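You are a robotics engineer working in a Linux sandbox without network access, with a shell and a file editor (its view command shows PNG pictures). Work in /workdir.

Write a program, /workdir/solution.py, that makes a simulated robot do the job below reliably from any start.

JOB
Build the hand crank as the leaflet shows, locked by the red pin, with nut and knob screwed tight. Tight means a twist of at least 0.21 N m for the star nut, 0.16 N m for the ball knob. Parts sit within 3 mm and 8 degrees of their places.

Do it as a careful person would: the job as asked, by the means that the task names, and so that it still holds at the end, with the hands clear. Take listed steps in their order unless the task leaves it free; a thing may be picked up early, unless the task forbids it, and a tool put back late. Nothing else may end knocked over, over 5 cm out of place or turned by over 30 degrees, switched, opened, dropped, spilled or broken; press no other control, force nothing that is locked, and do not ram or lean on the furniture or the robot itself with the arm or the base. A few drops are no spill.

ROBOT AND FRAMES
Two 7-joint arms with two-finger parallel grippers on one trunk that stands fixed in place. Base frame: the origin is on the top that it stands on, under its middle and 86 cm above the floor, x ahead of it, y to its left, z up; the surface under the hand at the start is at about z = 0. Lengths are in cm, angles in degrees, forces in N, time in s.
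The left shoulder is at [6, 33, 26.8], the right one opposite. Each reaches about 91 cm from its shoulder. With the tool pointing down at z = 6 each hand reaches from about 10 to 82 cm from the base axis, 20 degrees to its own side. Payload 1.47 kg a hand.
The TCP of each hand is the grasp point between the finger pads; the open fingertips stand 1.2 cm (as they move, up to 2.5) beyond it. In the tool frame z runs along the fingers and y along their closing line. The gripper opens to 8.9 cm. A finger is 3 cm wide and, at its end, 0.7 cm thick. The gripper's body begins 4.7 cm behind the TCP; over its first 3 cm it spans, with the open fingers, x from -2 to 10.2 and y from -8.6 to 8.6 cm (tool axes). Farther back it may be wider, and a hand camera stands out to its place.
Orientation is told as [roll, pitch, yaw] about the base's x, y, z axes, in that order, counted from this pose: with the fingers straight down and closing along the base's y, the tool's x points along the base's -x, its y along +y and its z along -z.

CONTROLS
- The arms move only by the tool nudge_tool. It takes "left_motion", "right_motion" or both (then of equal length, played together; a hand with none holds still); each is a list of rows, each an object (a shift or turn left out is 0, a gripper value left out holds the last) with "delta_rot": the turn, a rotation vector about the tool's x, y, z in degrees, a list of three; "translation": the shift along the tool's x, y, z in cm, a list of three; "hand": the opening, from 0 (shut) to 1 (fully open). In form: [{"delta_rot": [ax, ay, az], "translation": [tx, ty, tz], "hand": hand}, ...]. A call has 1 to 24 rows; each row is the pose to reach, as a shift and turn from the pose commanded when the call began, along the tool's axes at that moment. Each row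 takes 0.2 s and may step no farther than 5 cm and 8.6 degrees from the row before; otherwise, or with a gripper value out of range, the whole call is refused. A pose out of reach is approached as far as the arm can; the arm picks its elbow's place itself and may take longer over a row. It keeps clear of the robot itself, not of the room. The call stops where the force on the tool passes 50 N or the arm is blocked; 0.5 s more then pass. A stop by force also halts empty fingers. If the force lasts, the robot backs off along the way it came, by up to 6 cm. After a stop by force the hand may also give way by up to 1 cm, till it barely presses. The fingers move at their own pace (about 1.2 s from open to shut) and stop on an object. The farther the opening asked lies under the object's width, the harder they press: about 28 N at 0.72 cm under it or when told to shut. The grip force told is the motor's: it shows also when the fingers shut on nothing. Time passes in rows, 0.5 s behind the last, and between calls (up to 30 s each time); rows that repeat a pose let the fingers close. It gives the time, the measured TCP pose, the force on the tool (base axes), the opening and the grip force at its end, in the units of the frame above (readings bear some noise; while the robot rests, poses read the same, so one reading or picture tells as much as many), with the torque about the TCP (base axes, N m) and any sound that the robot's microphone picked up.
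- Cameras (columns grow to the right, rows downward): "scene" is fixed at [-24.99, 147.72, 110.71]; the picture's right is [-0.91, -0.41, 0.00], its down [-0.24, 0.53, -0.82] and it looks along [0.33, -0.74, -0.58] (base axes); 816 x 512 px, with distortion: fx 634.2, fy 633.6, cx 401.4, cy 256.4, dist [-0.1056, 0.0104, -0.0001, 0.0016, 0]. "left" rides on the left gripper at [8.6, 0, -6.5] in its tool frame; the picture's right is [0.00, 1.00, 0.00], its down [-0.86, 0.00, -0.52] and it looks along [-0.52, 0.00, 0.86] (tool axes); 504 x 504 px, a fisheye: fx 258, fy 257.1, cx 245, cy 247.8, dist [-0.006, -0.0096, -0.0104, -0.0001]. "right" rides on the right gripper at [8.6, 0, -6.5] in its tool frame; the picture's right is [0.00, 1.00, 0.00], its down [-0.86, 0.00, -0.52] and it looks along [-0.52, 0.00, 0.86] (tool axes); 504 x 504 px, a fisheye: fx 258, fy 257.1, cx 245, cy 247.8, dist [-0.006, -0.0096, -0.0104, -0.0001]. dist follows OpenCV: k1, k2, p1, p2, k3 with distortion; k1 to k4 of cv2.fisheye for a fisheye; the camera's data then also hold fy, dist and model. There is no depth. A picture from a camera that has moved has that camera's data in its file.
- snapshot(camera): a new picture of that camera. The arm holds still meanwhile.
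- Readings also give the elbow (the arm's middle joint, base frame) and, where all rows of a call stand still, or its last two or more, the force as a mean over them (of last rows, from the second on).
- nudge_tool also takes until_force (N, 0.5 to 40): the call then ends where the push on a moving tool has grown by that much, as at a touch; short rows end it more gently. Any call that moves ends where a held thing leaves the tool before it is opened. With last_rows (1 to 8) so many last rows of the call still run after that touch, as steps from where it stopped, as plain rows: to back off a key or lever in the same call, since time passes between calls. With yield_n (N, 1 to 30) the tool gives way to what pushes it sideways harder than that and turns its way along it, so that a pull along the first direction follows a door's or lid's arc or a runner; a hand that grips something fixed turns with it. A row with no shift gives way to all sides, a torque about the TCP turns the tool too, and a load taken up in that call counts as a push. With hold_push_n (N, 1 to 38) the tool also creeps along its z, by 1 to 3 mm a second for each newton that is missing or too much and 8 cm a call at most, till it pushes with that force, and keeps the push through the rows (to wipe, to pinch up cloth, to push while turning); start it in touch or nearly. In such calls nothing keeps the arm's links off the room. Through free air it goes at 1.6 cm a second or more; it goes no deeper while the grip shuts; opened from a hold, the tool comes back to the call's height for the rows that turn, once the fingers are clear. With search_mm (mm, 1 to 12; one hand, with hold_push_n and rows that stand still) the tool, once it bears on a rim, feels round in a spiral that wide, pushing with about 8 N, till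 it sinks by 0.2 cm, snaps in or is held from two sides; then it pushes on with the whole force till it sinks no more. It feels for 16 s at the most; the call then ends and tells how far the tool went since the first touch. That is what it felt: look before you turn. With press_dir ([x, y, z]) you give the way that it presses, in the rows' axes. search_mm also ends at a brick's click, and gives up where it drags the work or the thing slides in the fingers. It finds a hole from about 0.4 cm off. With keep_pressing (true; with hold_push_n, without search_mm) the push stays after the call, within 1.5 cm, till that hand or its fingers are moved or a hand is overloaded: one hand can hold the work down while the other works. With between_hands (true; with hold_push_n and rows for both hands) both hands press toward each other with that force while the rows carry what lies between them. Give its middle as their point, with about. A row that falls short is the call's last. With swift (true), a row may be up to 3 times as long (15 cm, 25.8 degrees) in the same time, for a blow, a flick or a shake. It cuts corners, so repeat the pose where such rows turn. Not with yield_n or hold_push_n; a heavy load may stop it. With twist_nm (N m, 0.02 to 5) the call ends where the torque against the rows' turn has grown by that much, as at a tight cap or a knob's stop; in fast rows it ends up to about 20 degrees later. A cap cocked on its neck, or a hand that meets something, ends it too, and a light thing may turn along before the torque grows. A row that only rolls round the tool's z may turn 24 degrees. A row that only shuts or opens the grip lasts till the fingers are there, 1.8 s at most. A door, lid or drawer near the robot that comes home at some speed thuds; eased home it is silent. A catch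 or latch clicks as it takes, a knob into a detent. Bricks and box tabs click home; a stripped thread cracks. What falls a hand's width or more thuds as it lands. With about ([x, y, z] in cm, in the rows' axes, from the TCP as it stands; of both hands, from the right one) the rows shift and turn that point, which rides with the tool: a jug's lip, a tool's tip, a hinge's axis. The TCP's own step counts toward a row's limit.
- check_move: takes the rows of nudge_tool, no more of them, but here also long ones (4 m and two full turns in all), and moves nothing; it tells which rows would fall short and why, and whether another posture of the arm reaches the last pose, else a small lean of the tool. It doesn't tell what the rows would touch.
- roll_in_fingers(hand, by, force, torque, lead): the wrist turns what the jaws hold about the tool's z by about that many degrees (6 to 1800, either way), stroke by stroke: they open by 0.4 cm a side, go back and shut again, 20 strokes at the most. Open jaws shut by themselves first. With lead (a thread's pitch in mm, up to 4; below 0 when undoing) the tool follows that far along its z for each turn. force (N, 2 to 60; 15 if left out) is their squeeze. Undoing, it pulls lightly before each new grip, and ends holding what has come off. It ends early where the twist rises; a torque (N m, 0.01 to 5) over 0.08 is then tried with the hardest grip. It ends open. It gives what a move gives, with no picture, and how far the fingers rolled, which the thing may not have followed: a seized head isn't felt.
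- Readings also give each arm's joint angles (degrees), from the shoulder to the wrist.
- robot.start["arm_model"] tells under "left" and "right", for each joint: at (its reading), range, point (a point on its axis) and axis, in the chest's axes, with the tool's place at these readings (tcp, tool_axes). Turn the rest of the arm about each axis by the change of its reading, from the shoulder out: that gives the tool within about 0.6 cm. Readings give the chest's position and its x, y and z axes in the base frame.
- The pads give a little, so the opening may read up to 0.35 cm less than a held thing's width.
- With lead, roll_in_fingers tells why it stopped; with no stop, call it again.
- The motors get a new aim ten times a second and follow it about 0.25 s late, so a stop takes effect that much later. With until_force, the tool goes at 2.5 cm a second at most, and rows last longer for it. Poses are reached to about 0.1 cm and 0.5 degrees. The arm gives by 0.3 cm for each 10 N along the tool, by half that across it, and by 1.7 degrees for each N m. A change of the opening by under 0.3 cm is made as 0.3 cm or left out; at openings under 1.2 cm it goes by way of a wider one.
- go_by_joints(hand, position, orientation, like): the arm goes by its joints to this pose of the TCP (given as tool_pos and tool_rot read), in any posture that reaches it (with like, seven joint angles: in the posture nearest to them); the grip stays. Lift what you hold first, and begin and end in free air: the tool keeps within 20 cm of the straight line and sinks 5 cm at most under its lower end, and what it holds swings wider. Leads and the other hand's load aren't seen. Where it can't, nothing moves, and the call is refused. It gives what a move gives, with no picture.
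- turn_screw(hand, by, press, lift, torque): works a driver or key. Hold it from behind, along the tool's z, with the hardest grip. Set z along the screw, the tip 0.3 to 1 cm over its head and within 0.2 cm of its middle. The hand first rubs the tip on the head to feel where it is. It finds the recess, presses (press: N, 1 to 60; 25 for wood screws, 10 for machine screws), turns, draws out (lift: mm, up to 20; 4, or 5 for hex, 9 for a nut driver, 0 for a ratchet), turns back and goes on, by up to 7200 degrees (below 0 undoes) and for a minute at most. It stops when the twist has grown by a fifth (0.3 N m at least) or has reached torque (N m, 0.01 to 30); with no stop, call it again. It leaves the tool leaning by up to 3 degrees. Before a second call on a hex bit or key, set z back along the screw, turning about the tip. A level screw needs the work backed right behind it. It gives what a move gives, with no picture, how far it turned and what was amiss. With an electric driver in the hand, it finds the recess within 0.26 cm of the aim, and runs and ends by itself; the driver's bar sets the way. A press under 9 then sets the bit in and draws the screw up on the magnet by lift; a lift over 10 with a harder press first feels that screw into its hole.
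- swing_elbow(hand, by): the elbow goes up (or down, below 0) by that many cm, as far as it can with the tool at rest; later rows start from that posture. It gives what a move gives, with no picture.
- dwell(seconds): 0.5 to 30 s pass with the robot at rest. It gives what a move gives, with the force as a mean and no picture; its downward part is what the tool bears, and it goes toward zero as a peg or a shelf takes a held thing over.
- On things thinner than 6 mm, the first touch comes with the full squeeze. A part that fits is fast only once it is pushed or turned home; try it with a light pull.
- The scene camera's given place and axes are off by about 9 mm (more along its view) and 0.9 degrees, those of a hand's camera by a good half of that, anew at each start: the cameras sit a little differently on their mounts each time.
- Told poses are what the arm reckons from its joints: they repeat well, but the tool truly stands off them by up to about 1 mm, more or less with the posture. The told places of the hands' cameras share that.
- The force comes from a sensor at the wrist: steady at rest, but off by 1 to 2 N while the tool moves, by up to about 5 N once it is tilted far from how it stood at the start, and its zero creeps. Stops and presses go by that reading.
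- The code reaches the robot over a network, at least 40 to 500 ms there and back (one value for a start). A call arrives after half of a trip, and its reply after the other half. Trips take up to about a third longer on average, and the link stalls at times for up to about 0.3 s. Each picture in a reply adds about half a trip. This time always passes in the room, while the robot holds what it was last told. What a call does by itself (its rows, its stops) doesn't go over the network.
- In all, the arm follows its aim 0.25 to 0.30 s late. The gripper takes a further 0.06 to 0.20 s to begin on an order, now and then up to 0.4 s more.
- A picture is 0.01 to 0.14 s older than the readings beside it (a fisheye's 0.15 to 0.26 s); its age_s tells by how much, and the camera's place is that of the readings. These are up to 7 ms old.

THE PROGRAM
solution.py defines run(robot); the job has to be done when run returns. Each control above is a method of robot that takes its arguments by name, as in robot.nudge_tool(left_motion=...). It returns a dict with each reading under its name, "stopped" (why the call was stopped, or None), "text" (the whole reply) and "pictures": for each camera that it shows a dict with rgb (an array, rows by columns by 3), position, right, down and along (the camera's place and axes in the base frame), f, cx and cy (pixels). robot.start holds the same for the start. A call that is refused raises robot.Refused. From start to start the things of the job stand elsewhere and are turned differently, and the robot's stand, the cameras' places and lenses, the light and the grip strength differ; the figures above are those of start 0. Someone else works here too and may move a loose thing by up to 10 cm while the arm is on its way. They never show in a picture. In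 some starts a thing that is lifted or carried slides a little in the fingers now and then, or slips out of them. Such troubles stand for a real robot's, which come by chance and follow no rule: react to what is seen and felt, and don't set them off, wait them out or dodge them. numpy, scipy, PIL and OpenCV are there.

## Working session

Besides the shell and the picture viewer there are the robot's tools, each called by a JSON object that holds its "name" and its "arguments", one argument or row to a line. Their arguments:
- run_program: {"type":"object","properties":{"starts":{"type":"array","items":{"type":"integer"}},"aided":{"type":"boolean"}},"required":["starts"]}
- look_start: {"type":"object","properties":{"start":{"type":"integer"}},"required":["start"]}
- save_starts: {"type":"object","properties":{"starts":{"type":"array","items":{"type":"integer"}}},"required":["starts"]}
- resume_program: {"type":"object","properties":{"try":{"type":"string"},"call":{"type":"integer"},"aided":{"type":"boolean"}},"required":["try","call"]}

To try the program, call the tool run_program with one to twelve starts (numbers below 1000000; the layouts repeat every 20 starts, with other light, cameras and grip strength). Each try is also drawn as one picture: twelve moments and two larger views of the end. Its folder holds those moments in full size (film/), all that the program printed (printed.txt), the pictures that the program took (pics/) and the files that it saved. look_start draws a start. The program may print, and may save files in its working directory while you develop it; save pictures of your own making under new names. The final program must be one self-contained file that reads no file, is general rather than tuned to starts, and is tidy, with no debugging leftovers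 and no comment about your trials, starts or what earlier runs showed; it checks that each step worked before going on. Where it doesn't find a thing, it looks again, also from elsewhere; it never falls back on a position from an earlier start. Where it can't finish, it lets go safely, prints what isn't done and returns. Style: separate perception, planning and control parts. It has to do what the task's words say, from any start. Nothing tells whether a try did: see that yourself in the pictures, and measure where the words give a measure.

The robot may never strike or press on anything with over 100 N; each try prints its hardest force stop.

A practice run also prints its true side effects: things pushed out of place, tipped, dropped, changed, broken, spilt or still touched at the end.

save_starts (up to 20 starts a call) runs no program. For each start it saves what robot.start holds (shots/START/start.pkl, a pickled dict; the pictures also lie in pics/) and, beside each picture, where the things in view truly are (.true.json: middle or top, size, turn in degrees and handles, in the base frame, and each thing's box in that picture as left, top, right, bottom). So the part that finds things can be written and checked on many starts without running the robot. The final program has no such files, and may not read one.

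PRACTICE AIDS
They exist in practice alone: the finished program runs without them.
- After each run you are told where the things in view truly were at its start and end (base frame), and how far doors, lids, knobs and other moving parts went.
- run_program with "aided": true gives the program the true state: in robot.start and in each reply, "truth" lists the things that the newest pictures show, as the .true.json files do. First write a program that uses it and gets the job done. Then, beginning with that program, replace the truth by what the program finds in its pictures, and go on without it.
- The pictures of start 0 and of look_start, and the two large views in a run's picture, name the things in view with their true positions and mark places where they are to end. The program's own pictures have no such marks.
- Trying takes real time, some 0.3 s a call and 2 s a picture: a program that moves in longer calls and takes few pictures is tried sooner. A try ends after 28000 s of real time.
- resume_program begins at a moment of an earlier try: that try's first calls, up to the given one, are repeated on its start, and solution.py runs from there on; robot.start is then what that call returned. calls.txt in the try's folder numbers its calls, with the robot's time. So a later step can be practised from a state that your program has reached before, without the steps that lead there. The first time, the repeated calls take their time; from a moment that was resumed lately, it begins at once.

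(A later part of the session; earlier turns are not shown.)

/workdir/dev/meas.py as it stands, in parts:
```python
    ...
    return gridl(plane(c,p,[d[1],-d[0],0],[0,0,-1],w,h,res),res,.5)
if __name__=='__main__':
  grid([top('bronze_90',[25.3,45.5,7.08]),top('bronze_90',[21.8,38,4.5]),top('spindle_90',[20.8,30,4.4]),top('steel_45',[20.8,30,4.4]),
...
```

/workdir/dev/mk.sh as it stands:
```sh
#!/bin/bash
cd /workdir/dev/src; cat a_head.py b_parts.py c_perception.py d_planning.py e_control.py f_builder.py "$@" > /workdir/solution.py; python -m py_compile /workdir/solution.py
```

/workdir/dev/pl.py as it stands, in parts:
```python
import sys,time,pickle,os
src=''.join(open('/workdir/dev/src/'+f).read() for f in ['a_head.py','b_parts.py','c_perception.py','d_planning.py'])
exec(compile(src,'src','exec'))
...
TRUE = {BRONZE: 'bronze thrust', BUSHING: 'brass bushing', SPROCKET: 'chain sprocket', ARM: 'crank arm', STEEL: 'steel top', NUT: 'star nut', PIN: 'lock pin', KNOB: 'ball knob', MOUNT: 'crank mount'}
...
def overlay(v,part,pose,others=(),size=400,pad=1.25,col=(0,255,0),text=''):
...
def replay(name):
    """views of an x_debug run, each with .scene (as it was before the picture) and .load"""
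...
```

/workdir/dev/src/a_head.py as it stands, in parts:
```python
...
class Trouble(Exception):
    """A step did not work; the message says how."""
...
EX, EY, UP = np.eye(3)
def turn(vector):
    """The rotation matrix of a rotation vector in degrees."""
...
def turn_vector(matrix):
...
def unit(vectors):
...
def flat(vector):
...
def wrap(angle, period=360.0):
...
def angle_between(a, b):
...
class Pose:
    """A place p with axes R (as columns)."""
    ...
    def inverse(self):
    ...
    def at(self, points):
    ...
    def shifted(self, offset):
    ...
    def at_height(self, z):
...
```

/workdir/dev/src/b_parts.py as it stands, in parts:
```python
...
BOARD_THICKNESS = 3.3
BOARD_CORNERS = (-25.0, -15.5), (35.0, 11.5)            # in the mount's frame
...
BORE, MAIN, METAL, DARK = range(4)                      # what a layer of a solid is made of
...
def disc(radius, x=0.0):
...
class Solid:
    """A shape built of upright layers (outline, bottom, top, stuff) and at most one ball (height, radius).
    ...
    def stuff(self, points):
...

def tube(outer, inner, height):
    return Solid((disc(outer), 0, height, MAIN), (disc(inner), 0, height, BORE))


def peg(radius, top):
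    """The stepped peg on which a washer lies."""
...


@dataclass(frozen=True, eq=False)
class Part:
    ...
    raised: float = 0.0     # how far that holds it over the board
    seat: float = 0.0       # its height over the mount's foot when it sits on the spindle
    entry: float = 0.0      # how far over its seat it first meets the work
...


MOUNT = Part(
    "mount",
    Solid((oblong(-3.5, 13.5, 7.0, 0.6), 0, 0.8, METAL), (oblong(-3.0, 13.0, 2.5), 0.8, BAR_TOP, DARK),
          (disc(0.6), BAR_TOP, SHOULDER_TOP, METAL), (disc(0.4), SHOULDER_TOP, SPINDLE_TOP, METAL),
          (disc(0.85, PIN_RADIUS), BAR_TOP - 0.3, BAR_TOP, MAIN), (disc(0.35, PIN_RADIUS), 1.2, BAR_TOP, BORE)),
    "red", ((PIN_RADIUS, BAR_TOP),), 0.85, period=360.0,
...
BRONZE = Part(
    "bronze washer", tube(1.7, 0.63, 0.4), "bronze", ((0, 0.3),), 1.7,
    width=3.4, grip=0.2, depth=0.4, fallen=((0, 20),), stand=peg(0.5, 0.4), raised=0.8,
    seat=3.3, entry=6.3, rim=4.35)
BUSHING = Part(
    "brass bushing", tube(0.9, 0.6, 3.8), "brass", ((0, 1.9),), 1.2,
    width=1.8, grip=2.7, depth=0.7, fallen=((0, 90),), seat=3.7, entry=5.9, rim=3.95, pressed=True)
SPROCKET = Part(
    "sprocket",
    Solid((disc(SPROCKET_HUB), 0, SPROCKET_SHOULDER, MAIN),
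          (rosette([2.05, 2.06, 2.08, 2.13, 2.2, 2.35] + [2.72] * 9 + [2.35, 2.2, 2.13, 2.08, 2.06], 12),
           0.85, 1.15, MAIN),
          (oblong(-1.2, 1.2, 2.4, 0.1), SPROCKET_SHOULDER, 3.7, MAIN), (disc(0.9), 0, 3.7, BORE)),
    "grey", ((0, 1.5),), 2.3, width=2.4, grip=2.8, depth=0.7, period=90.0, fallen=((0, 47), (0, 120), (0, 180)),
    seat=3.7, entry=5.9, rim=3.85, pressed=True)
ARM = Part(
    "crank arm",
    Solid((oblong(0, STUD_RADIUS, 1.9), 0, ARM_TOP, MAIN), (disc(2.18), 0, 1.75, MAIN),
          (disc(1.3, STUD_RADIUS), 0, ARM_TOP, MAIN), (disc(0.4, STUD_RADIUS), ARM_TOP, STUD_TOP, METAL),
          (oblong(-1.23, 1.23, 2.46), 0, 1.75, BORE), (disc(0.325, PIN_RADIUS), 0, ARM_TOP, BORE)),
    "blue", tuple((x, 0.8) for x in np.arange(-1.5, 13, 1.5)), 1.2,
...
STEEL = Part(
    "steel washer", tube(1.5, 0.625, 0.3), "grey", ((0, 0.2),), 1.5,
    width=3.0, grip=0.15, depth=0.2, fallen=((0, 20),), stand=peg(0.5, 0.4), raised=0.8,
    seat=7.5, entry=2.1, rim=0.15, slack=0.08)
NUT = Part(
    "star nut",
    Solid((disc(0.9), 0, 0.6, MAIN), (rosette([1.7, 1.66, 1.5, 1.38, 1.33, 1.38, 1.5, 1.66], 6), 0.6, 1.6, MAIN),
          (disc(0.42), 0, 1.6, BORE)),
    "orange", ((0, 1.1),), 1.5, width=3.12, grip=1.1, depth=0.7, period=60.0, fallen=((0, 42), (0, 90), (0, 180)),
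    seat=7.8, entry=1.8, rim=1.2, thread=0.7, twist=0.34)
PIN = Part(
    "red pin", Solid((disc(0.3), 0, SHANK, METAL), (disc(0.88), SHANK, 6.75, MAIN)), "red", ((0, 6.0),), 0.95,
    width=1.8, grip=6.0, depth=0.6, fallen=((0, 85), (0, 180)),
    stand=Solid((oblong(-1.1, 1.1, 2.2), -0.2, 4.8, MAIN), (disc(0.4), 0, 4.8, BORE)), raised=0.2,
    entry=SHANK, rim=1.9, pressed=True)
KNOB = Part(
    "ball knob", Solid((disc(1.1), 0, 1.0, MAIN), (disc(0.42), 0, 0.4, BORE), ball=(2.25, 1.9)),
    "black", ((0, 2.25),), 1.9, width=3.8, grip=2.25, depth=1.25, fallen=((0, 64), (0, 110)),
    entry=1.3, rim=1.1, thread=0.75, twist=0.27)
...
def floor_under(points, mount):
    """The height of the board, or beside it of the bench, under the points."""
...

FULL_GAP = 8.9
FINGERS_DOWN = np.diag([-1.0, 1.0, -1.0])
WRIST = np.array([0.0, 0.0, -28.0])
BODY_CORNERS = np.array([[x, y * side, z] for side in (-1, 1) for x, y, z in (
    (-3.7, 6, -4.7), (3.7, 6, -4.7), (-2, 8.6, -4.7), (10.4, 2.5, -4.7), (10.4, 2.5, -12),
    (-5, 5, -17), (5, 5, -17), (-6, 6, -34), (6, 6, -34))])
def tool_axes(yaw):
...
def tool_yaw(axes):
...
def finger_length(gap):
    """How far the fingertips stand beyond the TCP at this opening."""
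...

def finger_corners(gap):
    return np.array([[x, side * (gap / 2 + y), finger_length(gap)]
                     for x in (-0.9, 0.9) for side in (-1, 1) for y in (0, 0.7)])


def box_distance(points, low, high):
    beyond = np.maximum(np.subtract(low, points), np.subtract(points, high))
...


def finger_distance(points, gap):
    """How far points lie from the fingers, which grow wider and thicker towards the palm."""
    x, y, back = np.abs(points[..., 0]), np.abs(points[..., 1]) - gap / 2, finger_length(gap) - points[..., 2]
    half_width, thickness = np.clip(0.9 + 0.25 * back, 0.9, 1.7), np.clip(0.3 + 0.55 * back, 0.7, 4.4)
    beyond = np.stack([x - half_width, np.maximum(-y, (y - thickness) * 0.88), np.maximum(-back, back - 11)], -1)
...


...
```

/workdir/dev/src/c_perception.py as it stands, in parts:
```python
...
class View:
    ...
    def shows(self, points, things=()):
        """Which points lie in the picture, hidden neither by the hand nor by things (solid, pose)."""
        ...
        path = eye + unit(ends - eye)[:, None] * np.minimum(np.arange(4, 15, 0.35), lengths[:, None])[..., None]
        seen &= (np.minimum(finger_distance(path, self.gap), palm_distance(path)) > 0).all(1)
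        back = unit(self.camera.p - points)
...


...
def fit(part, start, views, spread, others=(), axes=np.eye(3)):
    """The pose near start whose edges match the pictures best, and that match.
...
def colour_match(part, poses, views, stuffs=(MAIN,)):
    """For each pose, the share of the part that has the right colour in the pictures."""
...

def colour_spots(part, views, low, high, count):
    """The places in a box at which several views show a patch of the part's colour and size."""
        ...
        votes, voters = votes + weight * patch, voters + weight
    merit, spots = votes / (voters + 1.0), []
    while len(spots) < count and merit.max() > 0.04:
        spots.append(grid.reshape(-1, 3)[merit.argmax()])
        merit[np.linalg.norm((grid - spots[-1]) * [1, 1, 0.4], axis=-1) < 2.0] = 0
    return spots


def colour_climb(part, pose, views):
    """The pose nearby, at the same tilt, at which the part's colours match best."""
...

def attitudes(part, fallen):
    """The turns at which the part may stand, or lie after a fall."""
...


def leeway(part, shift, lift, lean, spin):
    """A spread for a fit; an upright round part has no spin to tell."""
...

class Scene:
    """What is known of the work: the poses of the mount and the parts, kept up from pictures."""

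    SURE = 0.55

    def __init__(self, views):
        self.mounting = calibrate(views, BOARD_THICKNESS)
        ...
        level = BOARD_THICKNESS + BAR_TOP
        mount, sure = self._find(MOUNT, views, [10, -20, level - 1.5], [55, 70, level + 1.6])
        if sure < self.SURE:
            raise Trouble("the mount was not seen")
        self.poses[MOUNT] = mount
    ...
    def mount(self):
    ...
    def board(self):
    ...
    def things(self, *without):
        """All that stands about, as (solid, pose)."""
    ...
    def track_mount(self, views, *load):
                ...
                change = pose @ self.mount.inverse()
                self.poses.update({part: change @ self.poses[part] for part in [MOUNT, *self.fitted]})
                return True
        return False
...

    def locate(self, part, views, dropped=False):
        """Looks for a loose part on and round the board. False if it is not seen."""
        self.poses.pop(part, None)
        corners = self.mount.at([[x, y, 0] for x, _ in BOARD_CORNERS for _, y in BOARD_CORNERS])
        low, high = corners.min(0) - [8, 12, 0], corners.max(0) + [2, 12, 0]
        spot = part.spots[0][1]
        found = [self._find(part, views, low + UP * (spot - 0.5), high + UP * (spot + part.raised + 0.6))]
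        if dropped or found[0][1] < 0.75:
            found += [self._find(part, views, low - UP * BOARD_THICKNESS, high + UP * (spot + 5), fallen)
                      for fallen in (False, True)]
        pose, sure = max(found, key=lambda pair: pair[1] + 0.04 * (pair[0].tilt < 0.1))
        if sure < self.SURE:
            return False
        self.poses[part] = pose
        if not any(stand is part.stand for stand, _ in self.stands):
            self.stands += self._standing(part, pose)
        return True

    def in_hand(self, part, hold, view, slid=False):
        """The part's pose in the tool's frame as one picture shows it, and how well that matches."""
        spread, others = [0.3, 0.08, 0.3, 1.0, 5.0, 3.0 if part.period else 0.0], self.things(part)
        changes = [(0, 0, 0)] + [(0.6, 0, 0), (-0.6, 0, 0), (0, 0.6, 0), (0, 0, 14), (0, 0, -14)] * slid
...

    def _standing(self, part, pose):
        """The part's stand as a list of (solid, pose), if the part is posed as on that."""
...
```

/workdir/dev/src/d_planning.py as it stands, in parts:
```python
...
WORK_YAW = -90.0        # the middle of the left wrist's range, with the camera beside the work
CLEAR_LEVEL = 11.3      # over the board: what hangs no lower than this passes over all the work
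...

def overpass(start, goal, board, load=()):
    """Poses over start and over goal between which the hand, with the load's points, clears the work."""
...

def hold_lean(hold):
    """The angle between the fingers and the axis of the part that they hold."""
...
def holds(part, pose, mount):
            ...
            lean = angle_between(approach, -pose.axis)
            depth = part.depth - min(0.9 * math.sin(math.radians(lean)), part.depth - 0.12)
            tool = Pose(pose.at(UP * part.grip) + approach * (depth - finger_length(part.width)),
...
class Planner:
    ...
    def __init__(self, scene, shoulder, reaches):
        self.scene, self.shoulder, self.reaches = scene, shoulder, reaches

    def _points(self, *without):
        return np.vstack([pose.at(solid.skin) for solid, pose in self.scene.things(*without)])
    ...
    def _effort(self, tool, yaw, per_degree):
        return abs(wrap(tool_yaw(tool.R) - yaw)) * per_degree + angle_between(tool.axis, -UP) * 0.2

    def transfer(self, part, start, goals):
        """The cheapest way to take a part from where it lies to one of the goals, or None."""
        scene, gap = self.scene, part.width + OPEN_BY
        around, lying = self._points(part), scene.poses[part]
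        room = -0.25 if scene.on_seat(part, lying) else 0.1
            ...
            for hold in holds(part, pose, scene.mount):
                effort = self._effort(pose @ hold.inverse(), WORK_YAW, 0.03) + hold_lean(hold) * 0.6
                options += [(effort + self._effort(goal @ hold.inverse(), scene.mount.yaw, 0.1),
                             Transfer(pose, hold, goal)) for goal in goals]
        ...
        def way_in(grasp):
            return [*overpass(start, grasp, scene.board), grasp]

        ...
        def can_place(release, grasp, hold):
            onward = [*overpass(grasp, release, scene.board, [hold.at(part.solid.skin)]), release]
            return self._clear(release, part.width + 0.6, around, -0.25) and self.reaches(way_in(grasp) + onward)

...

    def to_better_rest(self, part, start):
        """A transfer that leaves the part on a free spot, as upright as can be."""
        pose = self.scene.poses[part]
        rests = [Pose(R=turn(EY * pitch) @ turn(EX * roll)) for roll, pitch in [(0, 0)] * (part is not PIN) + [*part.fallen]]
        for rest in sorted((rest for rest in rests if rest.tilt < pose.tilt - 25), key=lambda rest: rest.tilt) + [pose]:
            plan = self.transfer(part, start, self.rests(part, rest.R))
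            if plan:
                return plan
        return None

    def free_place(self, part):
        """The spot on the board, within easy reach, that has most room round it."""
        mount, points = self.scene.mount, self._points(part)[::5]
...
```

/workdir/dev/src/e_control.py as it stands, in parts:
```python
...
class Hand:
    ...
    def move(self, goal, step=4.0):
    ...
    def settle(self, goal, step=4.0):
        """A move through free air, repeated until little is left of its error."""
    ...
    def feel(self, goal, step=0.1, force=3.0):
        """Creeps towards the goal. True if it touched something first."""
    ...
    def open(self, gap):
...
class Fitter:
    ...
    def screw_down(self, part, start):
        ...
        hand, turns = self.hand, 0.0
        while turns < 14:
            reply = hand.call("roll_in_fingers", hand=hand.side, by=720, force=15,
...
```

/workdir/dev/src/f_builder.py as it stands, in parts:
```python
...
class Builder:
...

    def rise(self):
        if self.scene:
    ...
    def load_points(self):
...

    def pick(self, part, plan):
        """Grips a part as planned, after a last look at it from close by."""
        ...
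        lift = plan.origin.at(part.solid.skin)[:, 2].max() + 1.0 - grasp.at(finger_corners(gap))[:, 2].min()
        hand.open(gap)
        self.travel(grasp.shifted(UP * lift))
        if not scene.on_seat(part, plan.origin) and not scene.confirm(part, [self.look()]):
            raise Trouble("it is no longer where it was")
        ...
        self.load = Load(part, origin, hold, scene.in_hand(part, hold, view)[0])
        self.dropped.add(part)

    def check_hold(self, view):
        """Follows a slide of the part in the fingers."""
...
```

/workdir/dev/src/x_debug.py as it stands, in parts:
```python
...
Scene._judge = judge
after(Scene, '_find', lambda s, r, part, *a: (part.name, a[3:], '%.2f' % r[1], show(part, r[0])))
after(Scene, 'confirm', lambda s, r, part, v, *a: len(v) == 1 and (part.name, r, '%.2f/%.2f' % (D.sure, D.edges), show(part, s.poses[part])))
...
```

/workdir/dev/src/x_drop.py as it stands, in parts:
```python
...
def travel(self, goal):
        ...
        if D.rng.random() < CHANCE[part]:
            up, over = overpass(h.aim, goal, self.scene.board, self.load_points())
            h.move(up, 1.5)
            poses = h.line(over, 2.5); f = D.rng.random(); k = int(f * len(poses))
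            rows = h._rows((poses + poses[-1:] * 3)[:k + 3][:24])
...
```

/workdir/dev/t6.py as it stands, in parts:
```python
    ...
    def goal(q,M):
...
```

```bash
cd /workdir/runs; f() { grep -v "track_mount\|in_hand\|^left_\|^$\|track_arm" | cut -c1-170; }; for s in 1 5; do sed -n '/DROPPED steel/,$p' 041_start$s/dbg.txt | f | head -11; done;  sed -n '/screw_down 14/,$p' 041_start10/dbg.txt | cut -c1-170| head -8; grep -h "inspect steel" 03[01]*/dbg.txt 041*/dbg.txt | cut -c1-60 | sort -k5 | awk '{print $5,$6}' | tr '\n' ' '
```

```text
1085 DROPPED steel washer f 0.54 ([30.7, 27.9, 3.8], 18, -85.0) mount [36.17 25.96  3.32]
1085 TROUBLE dropped [36.27 26.   17.04] 0.0 
1088 ===== steel washer pic 90
1096 inspect steel washer False 0.51/0.51 False 
1127 _find steel washer () 0.90 [30.66 27.87  3.45] t0.0 y0.0 TRUE d[-0.04 -0.03 -0.35] t18 y-85.0 
1127 _find steel washer (False,) 1.00 [27.92  3.84  6.04] t0.0 y0.0 TRUE d[ -2.78 -24.06   2.24] t18 y-85.0 
1127 _find steel washer (True,) 1.00 [27.8   3.63  5.92] t24.8 y-128.8 TRUE d[ -2.9  -24.27   2.12] t18 y-85.0 (5s)
1127 transfer steel washer lean 0 grasp [27.92  3.84  8.31] y-90 l0 release y-90 l0 checks 2 
1150 confirm steel washer False 0.13/0.50 [27.92  3.84  6.04] t0.0 y0.0 TRUE d[ -2.78 -24.06   2.24] t18 y-85.0 
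1150 TROUBLE it is no longer where it was [27.9   3.83  9.51] 4.64 
1152 ===== steel washer pic 101
 610 DROPPED steel washer f 0.56 ([29.2, 28.8, 3.4], 0, -90.0) mount [36.28 26.08  3.34]
 610 TROUBLE dropped [36.22 26.19 17.17] 0.0 
 613 ===== steel washer pic 54
 622 inspect steel washer False 0.52/0.52 False 
 653 _find steel washer () 0.98 [29.21 28.8   3.47] t0.0 y0.0 TRUE d[0.01 0.   0.07] t0 y-90.0 
 653 _find steel washer (False,) 0.99 [28.14  3.84  6.31] t0.0 y-0.0 TRUE d[ -1.06 -24.96   2.91] t0 y-90.0 
 653 _find steel washer (True,) 1.00 [27.88  3.72  5.96] t22.6 y-132.6 TRUE d[ -1.32 -25.08   2.56] t0 y-90.0 (5s)
 653 transfer steel washer lean 0 grasp [28.14  3.84  8.57] y-90 l0 release y-90 l0 checks 2 
 676 confirm steel washer False 0.28/0.61 [28.14  3.84  6.31] t0.0 y-0.0 TRUE d[ -1.06 -24.96   2.91] t0 y-90.0 
 676 TROUBLE it is no longer where it was [28.18  3.83  9.82] 4.64 
 678 ===== steel washer pic 65
1576 screw_down 14.00 None 
1615 tighten 0.00 3.1 
1630 track_mount False [36.38 25.93  7.85] t0.0 y-90.0 TRUE d[ 0.08 -0.17 -0.25] t0 y-90.0 
1630 TROUBLE the mount is not where it was [36.38 37.36 19.52] 8.89 
1631 ===== star nut pic 151
1637 track_mount False [36.38 25.93  7.85] t0.0 y-90.0 TRUE d[ 0.08 -0.17 -0.25] t0 y-90.0 
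1637 TROUBLE the mount is not where it was [36.36 37.42 19.54] 8.89 
1639 ===== star nut pic 153
False 0.45/0.45 False 0.48/0.48 False 0.50/0.50 False 0.51/0.51 False 0.52/0.52 False 0.52/0.52 False 0.52/0.52 False 0.52/0.52 False 0.52/0.52 False 0.53/0.53 False 0.54/0.54 False 0.54/0.54 False 0.55/0.55 True 0.57/0.57 True 0.85/0.85 True 0.85/0.85 True 0.86/0.86 True 0.86/0.86 True 0.86/0.86 True 0.86/0.86 True 0.87/0.87 True 0.87/0.87 True 0.87/0.87 True 0.88/0.88 True 0.88/0.88 
```

```bash
cd /workdir/dev; python - <<'EOF'
from pl import *
from PIL import Image
ims=[]
for name,i in (('041_start4',35),('041_start3',48),('041_start7',37),('041_start10',29)):
    L=loadrun('/workdir/runs/'+name); l=L[i]; print(l['tag'],l['clock']); ims.append(np.uint8(255*(l['cam']['rgb']/255)**.75))
grid(ims,2,'/workdir/v/a.png')
EOF
ls ../runs/041_start4/film
```

```text
pick/attempt 473.1
pick/attempt 412.8
pick/attempt 291.5
look_from/search 258.5
00_0s.png
01_42s.png
02_77s.png
03_111s.png
04_159s.png
05_222s.png
06_276s.png
07_396s.png
08_542s.png
09_707s.png
10_792s.png
11_904s.png
```

View /workdir/v/a.png

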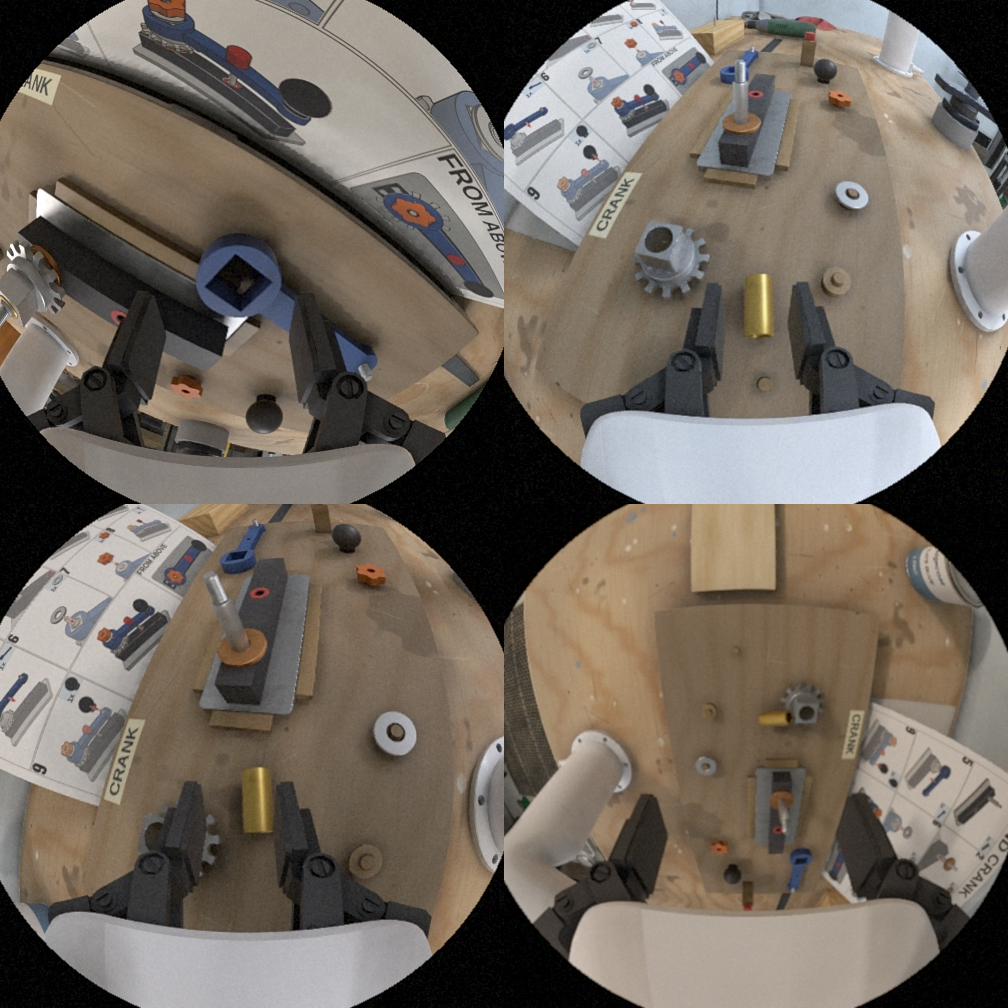

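```bash
cd /workdir/dev; grep -h "met some\|transfer crank" ../runs/041_start4/dbg.txt | cut -c1-120; grep -h "met some\|transfer brass" ../runs/041_start3/dbg.txt | cut -c1-120; python - <<'EOF'
from pl import *
from PIL import Image
ims=[]
L=loadrun('/workdir/runs/031_start9')
for i in (52,53,-1):
    l=L[i]; print(l['tag'],l['clock']); ims.append(np.uint8(255*(l['cam']['rgb']/255)**.75))
im=np.array(Image.open('/workdir/runs/031_start9/film/'+sorted(os.listdir('/workdir/runs/031_start9/film'))[-1]).convert('RGB')); print(im.shape)
h,w=im.shape[:2]
ims.append(cv2.resize(im[h//2-150:h//2+150,w//2-150:w//2+150],(504,504),interpolation=cv2.INTER_CUBIC))
grid(ims,2,'/workdir/v/a.png')
EOF
```

```text
 364 transfer crank arm lean 0 grasp [41.81  8.1   5.8 ] y-90 l0 release y-90 l0 checks 2 
 438 transfer crank arm lean 8 grasp [42.24 14.72  6.29] y-149 l8 release y-138 l8 checks 2 
 480 TROUBLE the fingers met something beside it [42.35 14.65  7.15] 6.0 
 520 transfer crank arm lean 8 grasp [42.21 14.74  6.32] y-151 l8 release y-140 l8 checks 2 
 562 TROUBLE the fingers met something beside it [42.31 14.68  7.16] 6.0 
 603 transfer crank arm lean 8 grasp [42.19 14.74  6.34] y-151 l8 release y-140 l8 checks 2 
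 645 TROUBLE the fingers met something beside it [42.27 14.68  7.19] 6.0 
 685 transfer crank arm lean 8 grasp [42.21 14.73  6.29] y-150 l8 release y-139 l8 checks 2 
 727 TROUBLE the fingers met something beside it [42.34 14.63  7.14] 6.0 
 771 transfer crank arm lean 8 grasp [42.19 14.75  6.33] y-151 l8 release y-140 l8 checks 2 
 810 TROUBLE the fingers met something beside it [42.3  14.66  7.17] 6.0 
 852 transfer crank arm lean 8 grasp [42.17 14.73  6.33] y-151 l8 release y-140 l8 checks 2 
 895 TROUBLE the fingers met something beside it [42.36 14.67  7.16] 6.0 
 308 transfer brass bushing lean 0 grasp [30.34 45.56  7.8 ] y-75 l0 release y-90 l0 checks 2 
 388 transfer brass bushing lean 28 grasp [31.23 43.62  5.4 ] y-257 l60 release y-76 l28 checks 2 
 417 TROUBLE the fingers met something beside it [31.12 43.73  5.76] 3.37 
 478 transfer brass bushing lean 29 grasp [31.25 43.61  5.4 ] y-258 l60 release y-101 l29 checks 2 
 512 TROUBLE the fingers met something beside it [31.18 43.63  5.82] 3.4 
 564 transfer brass bushing lean 30 grasp [31.22 43.61  5.4 ] y-257 l60 release y-76 l30 checks 2 
 592 TROUBLE the fingers met something beside it [31.12 43.68  5.79] 3.44 
 643 transfer brass bushing lean 30 grasp [31.05 43.59  5.4 ] y-254 l60 release y-101 l30 checks 2 
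 677 TROUBLE the fingers met something beside it [30.93 43.7   5.77] 3.37 
pick/attempt 852.0
pick/attempt 865.6
look_from/finish 1083.2
(400, 640, 3)
```

View /workdir/v/a.png

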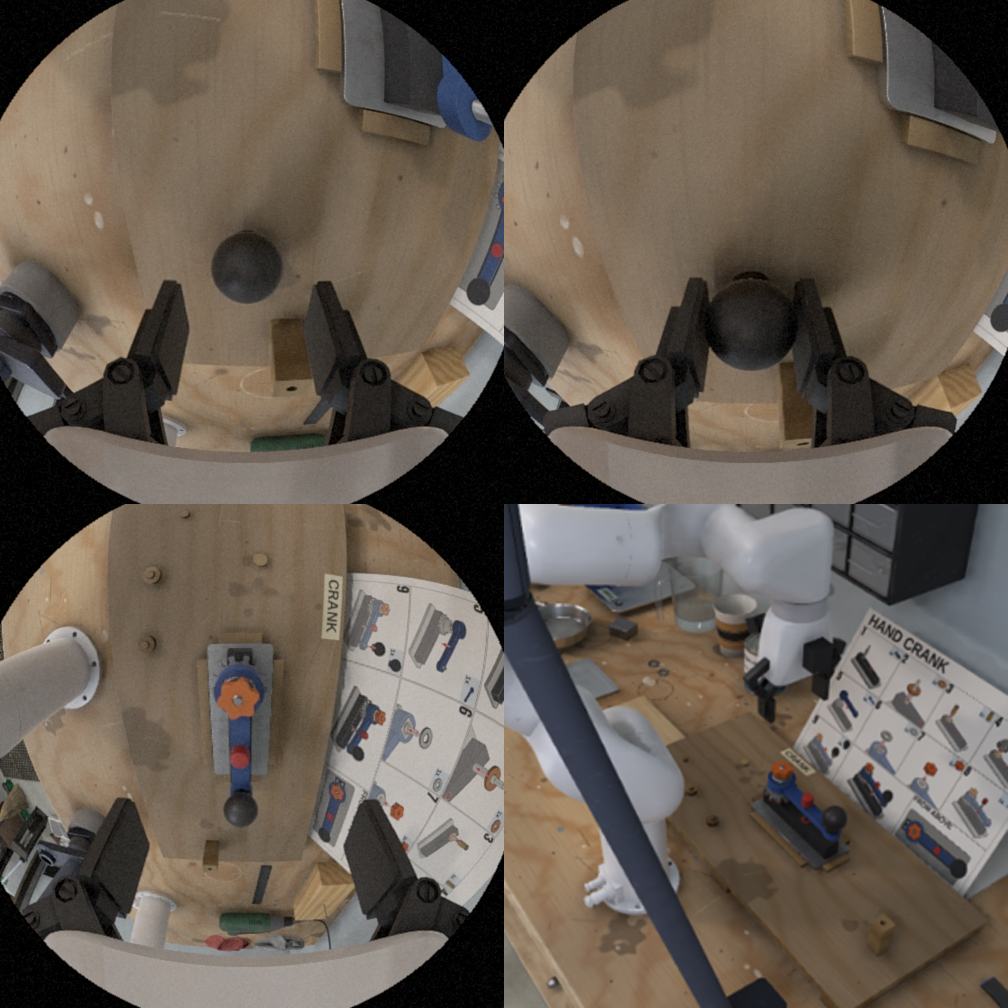

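```bash
cd /workdir/dev; python - <<'EOF'
from pl import *
V=replay('041_start10')
first={p:P for p,P in V[9].scene.poses.items()}
vs=[v for v in V if v.tag=='look_from/search' and 950<v.clock<990]
for part in (BUSHING,SPROCKET):
    P=first[part]; res=[]
    for r in np.arange(.4,.9,.1):
        for h in (.4,.6,.8,1.0,1.3):
            q=Part('p',Solid((disc(r),0,h,MAIN)),'grey',((0,0),),1)
            near=[v for v in vs if v.shows(P.p[None])[0]]
            pose,m=fit(q,P,near,[.1,.1,0,0,0,0]); res.append((round(m,2),round(r,2),h))
    print(part.name,P.p,sorted(res)[-4:])
EOF
```

```text
brass bushing [30.32 50.59  3.3 ] [(0.57, np.float64(0.5), 0.6), (0.58, np.float64(0.4), 0.6), (0.58, np.float64(0.5), 0.4), (0.6, np.float64(0.4), 0.4)]
sprocket [38.33 44.07  3.3 ] [(0.76, np.float64(0.6), 0.6), (0.81, np.float64(0.7), 0.6), (0.83, np.float64(0.6), 0.4), (0.83, np.float64(0.7), 0.4)]
```

```bash
cd /workdir/dev/src; cat > /workdir/dev/ed.py <<'EOF'
import os
os.chdir('/workdir/dev/src')
def sub(f, a, b):
    s = open(f).read(); assert s.count(a) == 1, (f, a, s.count(a)); open(f, 'w').write(s.replace(a, b))
def between(f, a, b, new):
    """replace from the start of a up to (not including) b; b None = end of file"""
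    s = open(f).read(); assert s.count(a) == 1, (f, a, s.count(a)); i = s.index(a); j = len(s) if b is None else s.index(b, i + 1)
    open(f, 'w').write(s[:i] + new + s[j:])
EOF
cd ..; python - <<'EOF'
from ed import *
B, C, P, E, F = 'b_parts.py', 'c_perception.py', 'd_planning.py', 'e_control.py', 'f_builder.py'
# parts
between(B, 'def peg(radius, top):', '@dataclass(frozen', '''def peg(radius, top, step=0.0):
    """The peg over which a part stands on the board; that for a washer has a step that raises it."""
    return Solid((disc(radius), 0, top, MAIN), *[(disc(0.95), -step, 0, MAIN)] * (step > 0))


''')
sub(B, 'fallen=((0, 20),), stand=peg(0.5, 0.4), raised=0.8,\n    seat=3.3', 'fallen=((0, 20),), stand=peg(0.5, 0.4, 0.8), raised=0.8, sure=0.7,\n    seat=3.3')
sub(B, 'fallen=((0, 20),), stand=peg(0.5, 0.4), raised=0.8,\n    seat=7.5', 'fallen=((0, 20),), stand=peg(0.5, 0.4, 0.8), raised=0.8, sure=0.7,\n    seat=7.5')
sub(B, 'fallen=((0, 90),), seat=3.7, entry=5.9, rim=3.95', 'fallen=((0, 90), (0, 60)), stand=peg(0.45, 0.5),\n    seat=3.7, entry=5.9, rim=3.95')
sub(B, '(0, 120), (0, 180)),\n    seat=3.7, entry=5.9, rim=3.85, pressed=True)', '(0, 120), (0, 180)),\n    stand=peg(0.68, 0.5), sure=0.5, seat=3.7, entry=5.9, rim=3.85, pressed=True)')
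sub(B, 'fallen=((0, 42), (0, 90), (0, 180))', 'fallen=((0, 46), (0, 90), (0, 180))')
sub(B, 'fallen=((0, 64), (0, 110))', 'fallen=((0, 66), (0, 110))')
sub(B, '    seat: float = 0.0 ', '    sure: float = 0.55      # a fit to the pictures as good as this counts as having seen it\n    seat: float = 0.0 ')
sub(B, 'FULL_GAP = 8.9\n', 'FULL_GAP, FINGER_WIDTH = 8.9, 3.0\n')
between(B, 'def finger_corners(gap):', 'def box_distance', '''def finger_corners(gap):
    return np.array([[x * FINGER_WIDTH, side * (gap / 2 + y), finger_length(gap)]
                     for x in (-0.5, 0.5) for side in (-1, 1) for y in (0, 0.7)])


''')
sub(B, 'def finger_distance(points, gap):', 'def finger_distance(points, gap, tip_width=FINGER_WIDTH):')
sub(B, 'np.clip(0.9 + 0.25 * back, 0.9, 1.7)', 'np.clip(0.9 + 0.25 * back, tip_width / 2, 1.7)')
# perception
sub(C, 'finger_distance(path, self.gap)', 'finger_distance(path, self.gap, 1.8)')
between(C, 'def attitudes(part, fallen):', 'def leeway', '''def attitudes(part, rest):
    """The turns at which the part may lie with this (roll, pitch)."""
    roll, pitch = rest
    if roll == 0 and pitch % 180 == 0:
        return [turn(UP * yaw) @ turn(EY * pitch) for yaw in np.arange(0, part.period or 1, 10)]
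    spins = np.arange(0, part.period, 15) if 0 < part.period < 360 else [0]
    return [turn(UP * yaw) @ turn(EY * pitch) @ turn(EX * roll) @ turn(UP * spin)
            for yaw in np.arange(0, 360, 15) for spin in spins]


''')
sub(C, '''    SURE = 0.55

''', '')
sub(C, 'if sure < self.SURE:\n            raise', 'if sure < MOUNT.sure:\n            raise')
sub(C, '''                self.poses.update({part: change @ self.poses[part] for part in [MOUNT, *self.fitted]})
''', '''                self.poses.update({MOUNT: pose}, **{}) 
''')
sub(C, '''                self.poses.update({MOUNT: pose}, **{}) 
''', '''                self.poses.update({MOUNT: pose} | {part: change @ self.poses[part] for part in self.fitted})
''')
between(C, '    def locate(self, part, views, dropped=False):', '    def in_hand', '''    def locate(self, part, views, dropped=False):
        """Looks for a loose part on and round the board. False if it is not seen."""
        self.poses.pop(part, None)
        corners = self.mount.at([[x, y, 0] for x, _ in BOARD_CORNERS for _, y in BOARD_CORNERS])
        low, high = corners.min(0) - [8, 12, 0], corners.max(0) + [2, 12, 0]
        spot = part.spots[0][1]
        places = colour_spots(part, views, low + UP * (spot - 0.5), high + UP * (spot + part.raised + 0.6))
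        pose, sure = self._find(part, views, places)
        if dropped or sure < part.sure + 0.15:
            places = colour_spots(part, views, low - UP * BOARD_THICKNESS, high + UP * (spot + 8))
            pose, sure = max((pose, sure), self._find(part, views, places, part.fallen), key=merit)
        if sure < part.sure + 0.15 and part is STEEL:      # its colour doesn't stand out on the mount's plate
            places = self.mount.at([[x, y, 1.0] for x in np.arange(-3, 14, 1.2) for y in (-3.0, 3.0)])
            pose, sure = max((pose, sure), self._find(part, views, places), key=merit)
        if sure < part.sure:
            return False
        self.stands += self._new_stand(part, pose)
        self.poses[part] = pose
        return True

''')
between(C, '    def _standing(self, part, pose):', None, '''    def _new_stand(self, part, pose):
        """The part's stand as a list of (solid, pose), if that is not known yet and the part is posed as on it."""
        unknown = part.stand and not any(solid is part.stand for solid, _ in self.stands)
        if unknown and pose.tilt < 0.1 and abs(pose.p[2] - self.board - part.raised) < 0.35:
            return [(part.stand, Pose(pose.at_height(self.board + part.raised).p, self.mount.R))]
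        return []

    def _judge(self, part, pose, edges, views):
        """How sure it is that the part lies so: by its edges, its colour, and the room that is there for it."""
        taken = inside(pose.at(part.solid.cores[MAIN]), self.things(part)).mean()
        return edges * min(colour_match(part, [pose], views)[0] / 0.35, 1) * np.clip(1.6 - 2 * taken, 0, 1)

    def _rested(self, part, pose, others):
        """The pose let down or raised onto what lies under it, or None if it hangs in the air."""
        points = pose.at(part.solid.skin)
        gap = (points[:, 2] - floor_under(points, self.mount)).min()
        drops = np.arange(-0.4, 0.5, 0.04)
        sunk = inside(points - UP * drops[:, None, None], others).sum(1)
        touching = drops[sunk > sunk[0] + 2]
        if touching.size and pose.tilt < 0.1:
            gap = min(gap, touching[0] - 0.02)
        if gap < 0.4:
            return pose.shifted(-UP * gap)
        return pose if touching.size else None

    def _refine(self, part, pose, views, fallen):
        """The pose nearby in which the part rests as the pictures show it, and how sure that is."""
        others = self.things(part)
        pose = colour_climb(part, pose, views) if part is ARM else pose
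        pose, _ = fit(part, pose, views, leeway(part, 0.4, 0.4, 10.0 * fallen, 8.0), others)
        if part is not MOUNT:
            others += self._new_stand(part, pose)
        pose, edges = fit(part, pose, views, leeway(part, 0.2, 0.2, 8.0 * fallen, 4.0), others)
        rested = pose if part is MOUNT else self._rested(part, pose, others)
        if rested is None:
            return pose, 0.7 * self._judge(part, pose, edges, views)
        if rested is not pose:
            pose, edges = fit(part, rested, views, leeway(part, 0.1, 0.0, 1.5 * fallen, 2.0), others)
        return pose, self._judge(part, pose, edges, views)

    def _find(self, part, views, places, fallen=()):
        """The part's likeliest pose at one of the places, upright or fallen, and how sure that is."""
        found = [(Pose(), 0.0)]
        for place in places:
            near = sorted((view for view in views if view.shows(place[None])[0]),
                          key=lambda view: np.linalg.norm(view.camera.p - place))[:4]
            for rest in [(0, 0), *fallen] * (len(near) > 1):
                poses = [Pose(place - axes @ [x, 0, z], axes) for axes in attitudes(part, rest) for x, z in part.spots]
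                ranking = np.argsort(-colour_match(part, poses, near, list(part.solid.cores)))
                found += [self._refine(part, poses[index], near, any(rest)) for index in ranking[:6 if any(rest) else 3]]
        return max(found, key=merit)
''')
sub(C, 'mount, sure = self._find(MOUNT, views, [10, -20, level - 1.5], [55, 70, level + 1.6])', 'mount, sure = self._find(MOUNT, views, colour_spots(MOUNT, views, [10, -20, level - 1.5], [55, 70, level + 1.6]))')
sub(C, 'def colour_spots(part, views, low, high, count):', 'def colour_spots(part, views, low, high, count=4):')
s = open(C).read().replace('< self.SURE', '< part.sure').replace('    merit, spots = votes / (voters + 1.0), []', '    score, spots = votes / (voters + 1.0), []').replace('and merit.max() > 0.04', 'and score.max() > 0.04').replace('[merit.argmax()])\n        merit[np', '[score.argmax()])\n        score[np').replace('key=merit', 'key=credit'); open(C, 'w').write(s)
sub(C, 'class Scene:', '''def credit(finding):
    """Ranks a (pose, sureness); an upright pose has fewer ways to fit, so it gets a little in advance."""
    return finding[1] + 0.04 * (finding[0].tilt < 0.1)


class Scene:''')
sub(B, 'def tube(outer', '''def inside(points, things):
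    """Which points lie within any of the things (solid, pose)."""
    taken = np.zeros(points.shape[:-1], bool)
    for solid, pose in things:
        taken |= solid.stuff(pose.inverse().at(points)) != BORE
    return taken


def tube(outer''')
# planning
between(P, 'def overpass(start, goal, board, load=()):', 'def hold_lean', '''def overpass(start, goal, board, shoulder, load=()):
    """Poses from over start to over goal on which the hand, with the load's points, clears the work.

    A hand that leans far is stood upright for the way, so that its wrist keeps clear of the shoulder.
    """
    def upright(pose):
        out = flat(pose.p - shoulder)
        place = pose.p + unit(out) * max(21.0 - np.linalg.norm(out), 0)
        return [Pose(place, tool_axes(tool_yaw(pose.R)))] * (angle_between(pose.axis, -UP) > 16)

    poses = [start, *upright(start), *upright(goal), goal]
    points = np.vstack([finger_corners(0.0), BODY_CORNERS, *load])
    level = board + CLEAR_LEVEL - min((points @ pose.R[2]).min() for pose in poses)
    return [pose.at_height(max(level, pose.p[2])) for pose in poses]


''')
sub(P, 'min(0.9 * math.sin(math.radians(lean)), part.depth - 0.12)', 'min(1.2 * math.sin(math.radians(lean)), part.depth - 0.12)')
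sub(P, '''        self.scene, self.shoulder, self.reaches = scene, shoulder, reaches
''', '''        self.scene, self.shoulder, self.reaches = scene, shoulder, reaches
        self.failed = []        # poses of the hand in which a grip went wrong
''')
sub(P, '''        return abs(wrap(tool_yaw(tool.R) - yaw)) * per_degree + angle_between(tool.axis, -UP) * 0.2
''', '''        return abs(wrap(tool_yaw(tool.R) - yaw)) * per_degree + angle_between(tool.axis, -UP) * 0.2

    def _failures_like(self, grasp):
        return sum(np.linalg.norm(grasp.p - other.p) < 1.0 and np.linalg.norm(turn_vector(grasp.R.T @ other.R)) < 20
                   for other in self.failed)
''')
sub(P, '''                effort = self._effort(pose @ hold.inverse(), WORK_YAW, 0.03) + hold_lean(hold) * 0.6
''', '''                grasp = pose @ hold.inverse()
                effort = self._effort(grasp, WORK_YAW, 0.03) + hold_lean(hold) * 0.6 + self._failures_like(grasp) * 30
''')
sub(P, '*overpass(start, grasp, scene.board), grasp]', '*overpass(start, grasp, scene.board, self.shoulder), grasp]')
sub(P, '''            onward = [*overpass(grasp, release, scene.board, [hold.at(part.solid.skin)]), release]
''', '''            onward = [*overpass(grasp, release, scene.board, self.shoulder, [hold.at(part.solid.skin)]), release]
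''')
between(P, '    def to_better_rest(self, part, start):', '    def free_place', '''    def to_better_rest(self, part, start):
        """A transfer that leaves the part on a free spot, as upright as can be."""
        pose = self.scene.poses[part]
        rests = [Pose(R=turn(EY * pitch) @ turn(EX * roll))
                 for roll, pitch in [(0, 0)] * (part is not PIN) + [*part.fallen] + [(0, 62)] * (part is NUT)]
        for rest in sorted((rest for rest in rests if rest.tilt < pose.tilt - 25), key=lambda rest: rest.tilt) + [pose]:
            plan = self.transfer(part, start, self.rests(part, rest.R))
            if plan:
                return plan
        return None

''')
# builder
between(F, '    def rise(self):', '    def pick', '''    def way_to(self, goal):
        load = [self.load.hold.at(self.load.part.solid.skin)] if self.load else []
        return overpass(self.hand.aim, goal, self.scene.board, self.hand.shoulder, load)

    def rise(self):
        """Draws the hand up out of the work, and stands it upright if it leans far."""
        if self.scene:
            for pose in self.way_to(self.hand.aim)[:2]:
                self.hand.move(pose, 1.5)

    def travel(self, goal):
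        """Goes up, over the work, and carefully down to the goal."""
        hand = self.hand
        way = self.way_to(goal)
        for pose in way:
            hand.move(pose, 1.5 if pose is way[0] else 2.5)
        if way[-1].p[2] > goal.p[2] + 0.01 and hand.feel(goal, 1.0, 6.0):
            raise Trouble("something is in the hand's way")
        hand.settle(goal)

''')
sub(F, '''        hand.open(gap)
        self.travel(grasp.shifted(UP * lift))
''', '''        self.planner.failed.append(grasp)
        hand.open(gap)
        self.travel(grasp.shifted(UP * lift))
''')
sub(F, '''        self.dropped.add(part)
''', '''        self.dropped.add(part)
        self.planner.failed.pop()
''')
sub(E, 'while turns < 14:', 'while turns < 9:')
sub('x_drop.py', '''            up, over = overpass(h.aim, goal, self.scene.board, self.load_points())
            h.move(up, 1.5)
''', '''            *way, over = self.way_to(goal)
            for pose in way: h.move(pose, 1.5)
''')
sub('x_debug.py', "(part.name, a[3:], '%.2f'", "(part.name, len(a), '%.2f'")
EOF
./mk.sh x_debug.py x_drop.py; cat > t10.py <<'EOF'
from pl import *
# re-run locate on every search of the given runs, against the truth
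CENTRE = {BRONZE: [0, 0, .2], BUSHING: [0, 0, 1.9], SPROCKET: [0, 0, 1.85], ARM: [5.8, 0, 1.25], STEEL: [0, 0, .15], NUT: [0, 0, .8], PIN: [0, 0, 3.4], KNOB: [0, 0, 2.07]}
only=[a for a in sys.argv[1:] if not a[0].isdigit()]
_f=Scene._find
def f(self,*a):
    r=_f(self,*a); f.all.append(round(r[1],2)); return r
Scene._find=f
def searches(name):
    V=replay(name); i=0; seen=set()
    while i<len(V):
        if V[i].tag=='look_from/search':
            vs=V[i:i+8]; part=vs[0].part; t=[t for v in vs for t in v.truth if TRUE[part] in t['name']]
            key=(part,tuple(np.round(t[0]['centre'])),t[0]['tilt']//10) if t else None
            if key and key not in seen and (not only or any(o in part.name for o in only)): seen.add(key); yield i,part,vs,t[0]
            i+=8
        else: i+=1
if __name__=='__main__':
  for name in [a for a in sys.argv[1:] if a[0].isdigit()]:
    for i,part,vs,t in searches(name):
        s=vs[0].scene; f.all=[]; t0=time.time(); ok=s.locate(part,vs,True); P=s.poses.get(part)
        print(name[4:],i,part.name[:8],'true t%d'%t['tilt'],ok,*f.all,ok and 't%.0f d%s'%(P.tilt,P.at(CENTRE[part])-t['centre']),'%.0fs'%(time.time()-t0),flush=True)
EOF
(python t10.py 041_start1 041_start3 041_start4 041_start7 > /tmp/a.txt 2>&1 &  python t10.py 041_start5 041_start10 > /tmp/b.txt 2>&1; wait); cat /tmp/a.txt /tmp/b.txt
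```

```text
start1 12 bronze w true t0 True 0.97 0.97 t0 d[-0.06 -0.07  0.  ] 8s
start1 39 crank ar true t177 True 0.72 0.96 t176 d[-0.05  0.01  0.12] 68s
start1 51 crank ar true t177 True 0.75 0.96 t176 d[-0.01 -0.07  0.17] 63s
start1 63 crank ar true t90 True 0.33 0.9 t90 d[-0.05 -0.    0.03] 63s
start1 75 crank ar true t0 True 0.96 0.96 t0 d[-0.04 -0.08  0.05] 42s
start1 92 steel wa true t18 True 0.77 1.0 t20 d[-0.06 -0.04  0.15] 5s
start3 12 bronze w true t0 True 1.0 1.0 t0 d[0.02 0.09 0.  ] 5s
start3 23 bronze w true t0 True 1.0 1.0 t0 d[0.05 0.07 0.  ] 4s
start3 40 brass bu true t90 True 0.41 0.82 t90 d[-0.02 -0.01  0.02] 7s
start4 27 crank ar true t12 True 0.72 0.9 t11 d[0.02 0.1  0.06] 44s
start7 12 bronze w true t180 True 0.99 0.99 t0 d[-0.04 -0.06  0.01] 4s
start7 29 brass bu true t90 True 0.47 0.86 t92 d[ 0.06 -0.07  0.09] 7s
start5 12 bronze w true t180 True 0.96 1.0 t0 d[0.09 0.08 0.02] 9s
start5 29 brass bu true t103 True 0.82 0.93 t77 d[-0.02  0.03  0.1 ] 14s
start5 56 steel wa true t0 True 0.99 0.99 t0 d[ 0.02 -0.01  0.07] 8s
start10 12 bronze w true t0 True 1.0 1.0 t0 d[-0.02  0.08 -0.01] 6s
start10 29 brass bu true t56 True 0.38 0.94 t58 d[ 0.1  -0.   -0.05] 15s
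start10 76 sprocket true t0 True 0.78 0.79 t0 d[-0.03  0.02  0.05] 38s
start10 88 sprocket true t121 True 0.42 0.55 t113 d[0.01 0.14 0.25] 39s
start10 113 steel wa true t180 True 0.27 0.57 0.77 t0 d[-0.03  0.09  0.02] 13s
start10 127 star nut true t180 True 0.77 0.93 t179 d[0.1  0.07 0.07] 26s
start10 138 star nut true t180 True 0.85 0.85 t0 d[0.08 0.07 0.  ] 25s
```

```bash
cd /workdir/dev; cat > t11.py <<'EOF'
from t10 import *
name=sys.argv[1]; idx=int(sys.argv[2]); V=replay(name); vs=V[idx:idx+8]; s=vs[0].scene; part=vs[0].part
t=[t for v in vs for t in v.truth if TRUE[part] in t['name']][0]; s.poses.pop(part,None)
_r=Scene._refine; res={}
def r(self,part,pose,views,fallen):
    o=_r(self,part,pose,views,fallen); k=round(pose.tilt); res.setdefault(k,[]).append((o[1],o[0],views)); return o
Scene._refine=r
place=min(colour_spots(part,vs,np.array(t['centre'])-3,np.array(t['centre'])+3),key=lambda p:np.linalg.norm(p-t['centre']))
s._find(part,vs,[place],part.fallen); ims=[]
best=sorted((max(x,key=lambda a:a[0]) for x in res.values()),key=lambda a:-a[0])
for q,P,near in best: print('%.2f t%.0f'%(q,P.tilt),P.at(CENTRE[part])-t['centre'])
for q,P,near in best[:2]: ims+=[overlay(v,part,P,s.things(part),250,1.5,text='%.2f t%.0f'%(q,P.tilt)) for v in (near*2)[:4]]
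grid(ims,4,sys.argv[3])
EOF
python t11.py 041_start10 138 /tmp/1.png; python t11.py 041_start10 88 /tmp/2.png; python -c "
from PIL import Image; import numpy as np
Image.fromarray(np.vstack([np.array(Image.open('/tmp/%d.png'%i)) for i in (1,2)])).save('/workdir/v/a.png')"
```

```text
Traceback (most recent call last):
  File "/workdir/dev/t11.py", line 9, in <module>
    s._find(part,vs,[place],part.fallen); ims=[]
    ~~~~~~~^^^^^^^^^^^^^^^^^^^^^^^^^^^^^
  File "/workdir/dev/t10.py", line 7, in f
    r=_f(self,*a); f.all.append(round(r[1],2)); return r
                   ^^^^^
AttributeError: 'function' object has no attribute 'all'
Traceback (most recent call last):
  File "/workdir/dev/t11.py", line 9, in <module>
    s._find(part,vs,[place],part.fallen); ims=[]
    ~~~~~~~^^^^^^^^^^^^^^^^^^^^^^^^^^^^^
  File "/workdir/dev/t10.py", line 7, in f
    r=_f(self,*a); f.all.append(round(r[1],2)); return r
                   ^^^^^
AttributeError: 'function' object has no attribute 'all'
Traceback (most recent call last):
  File "<string>", line 3, in <module>
    Image.fromarray(np.vstack([np.array(Image.open('/tmp/%d.png'%i)) for i in (1,2)])).save('/workdir/v/a.png')
                                        ~~~~~~~~~~^^^^^^^^^^^^^^^^^
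FileNotFoundError: [Errno 2] No such file or directory: '/tmp/1.png'
```

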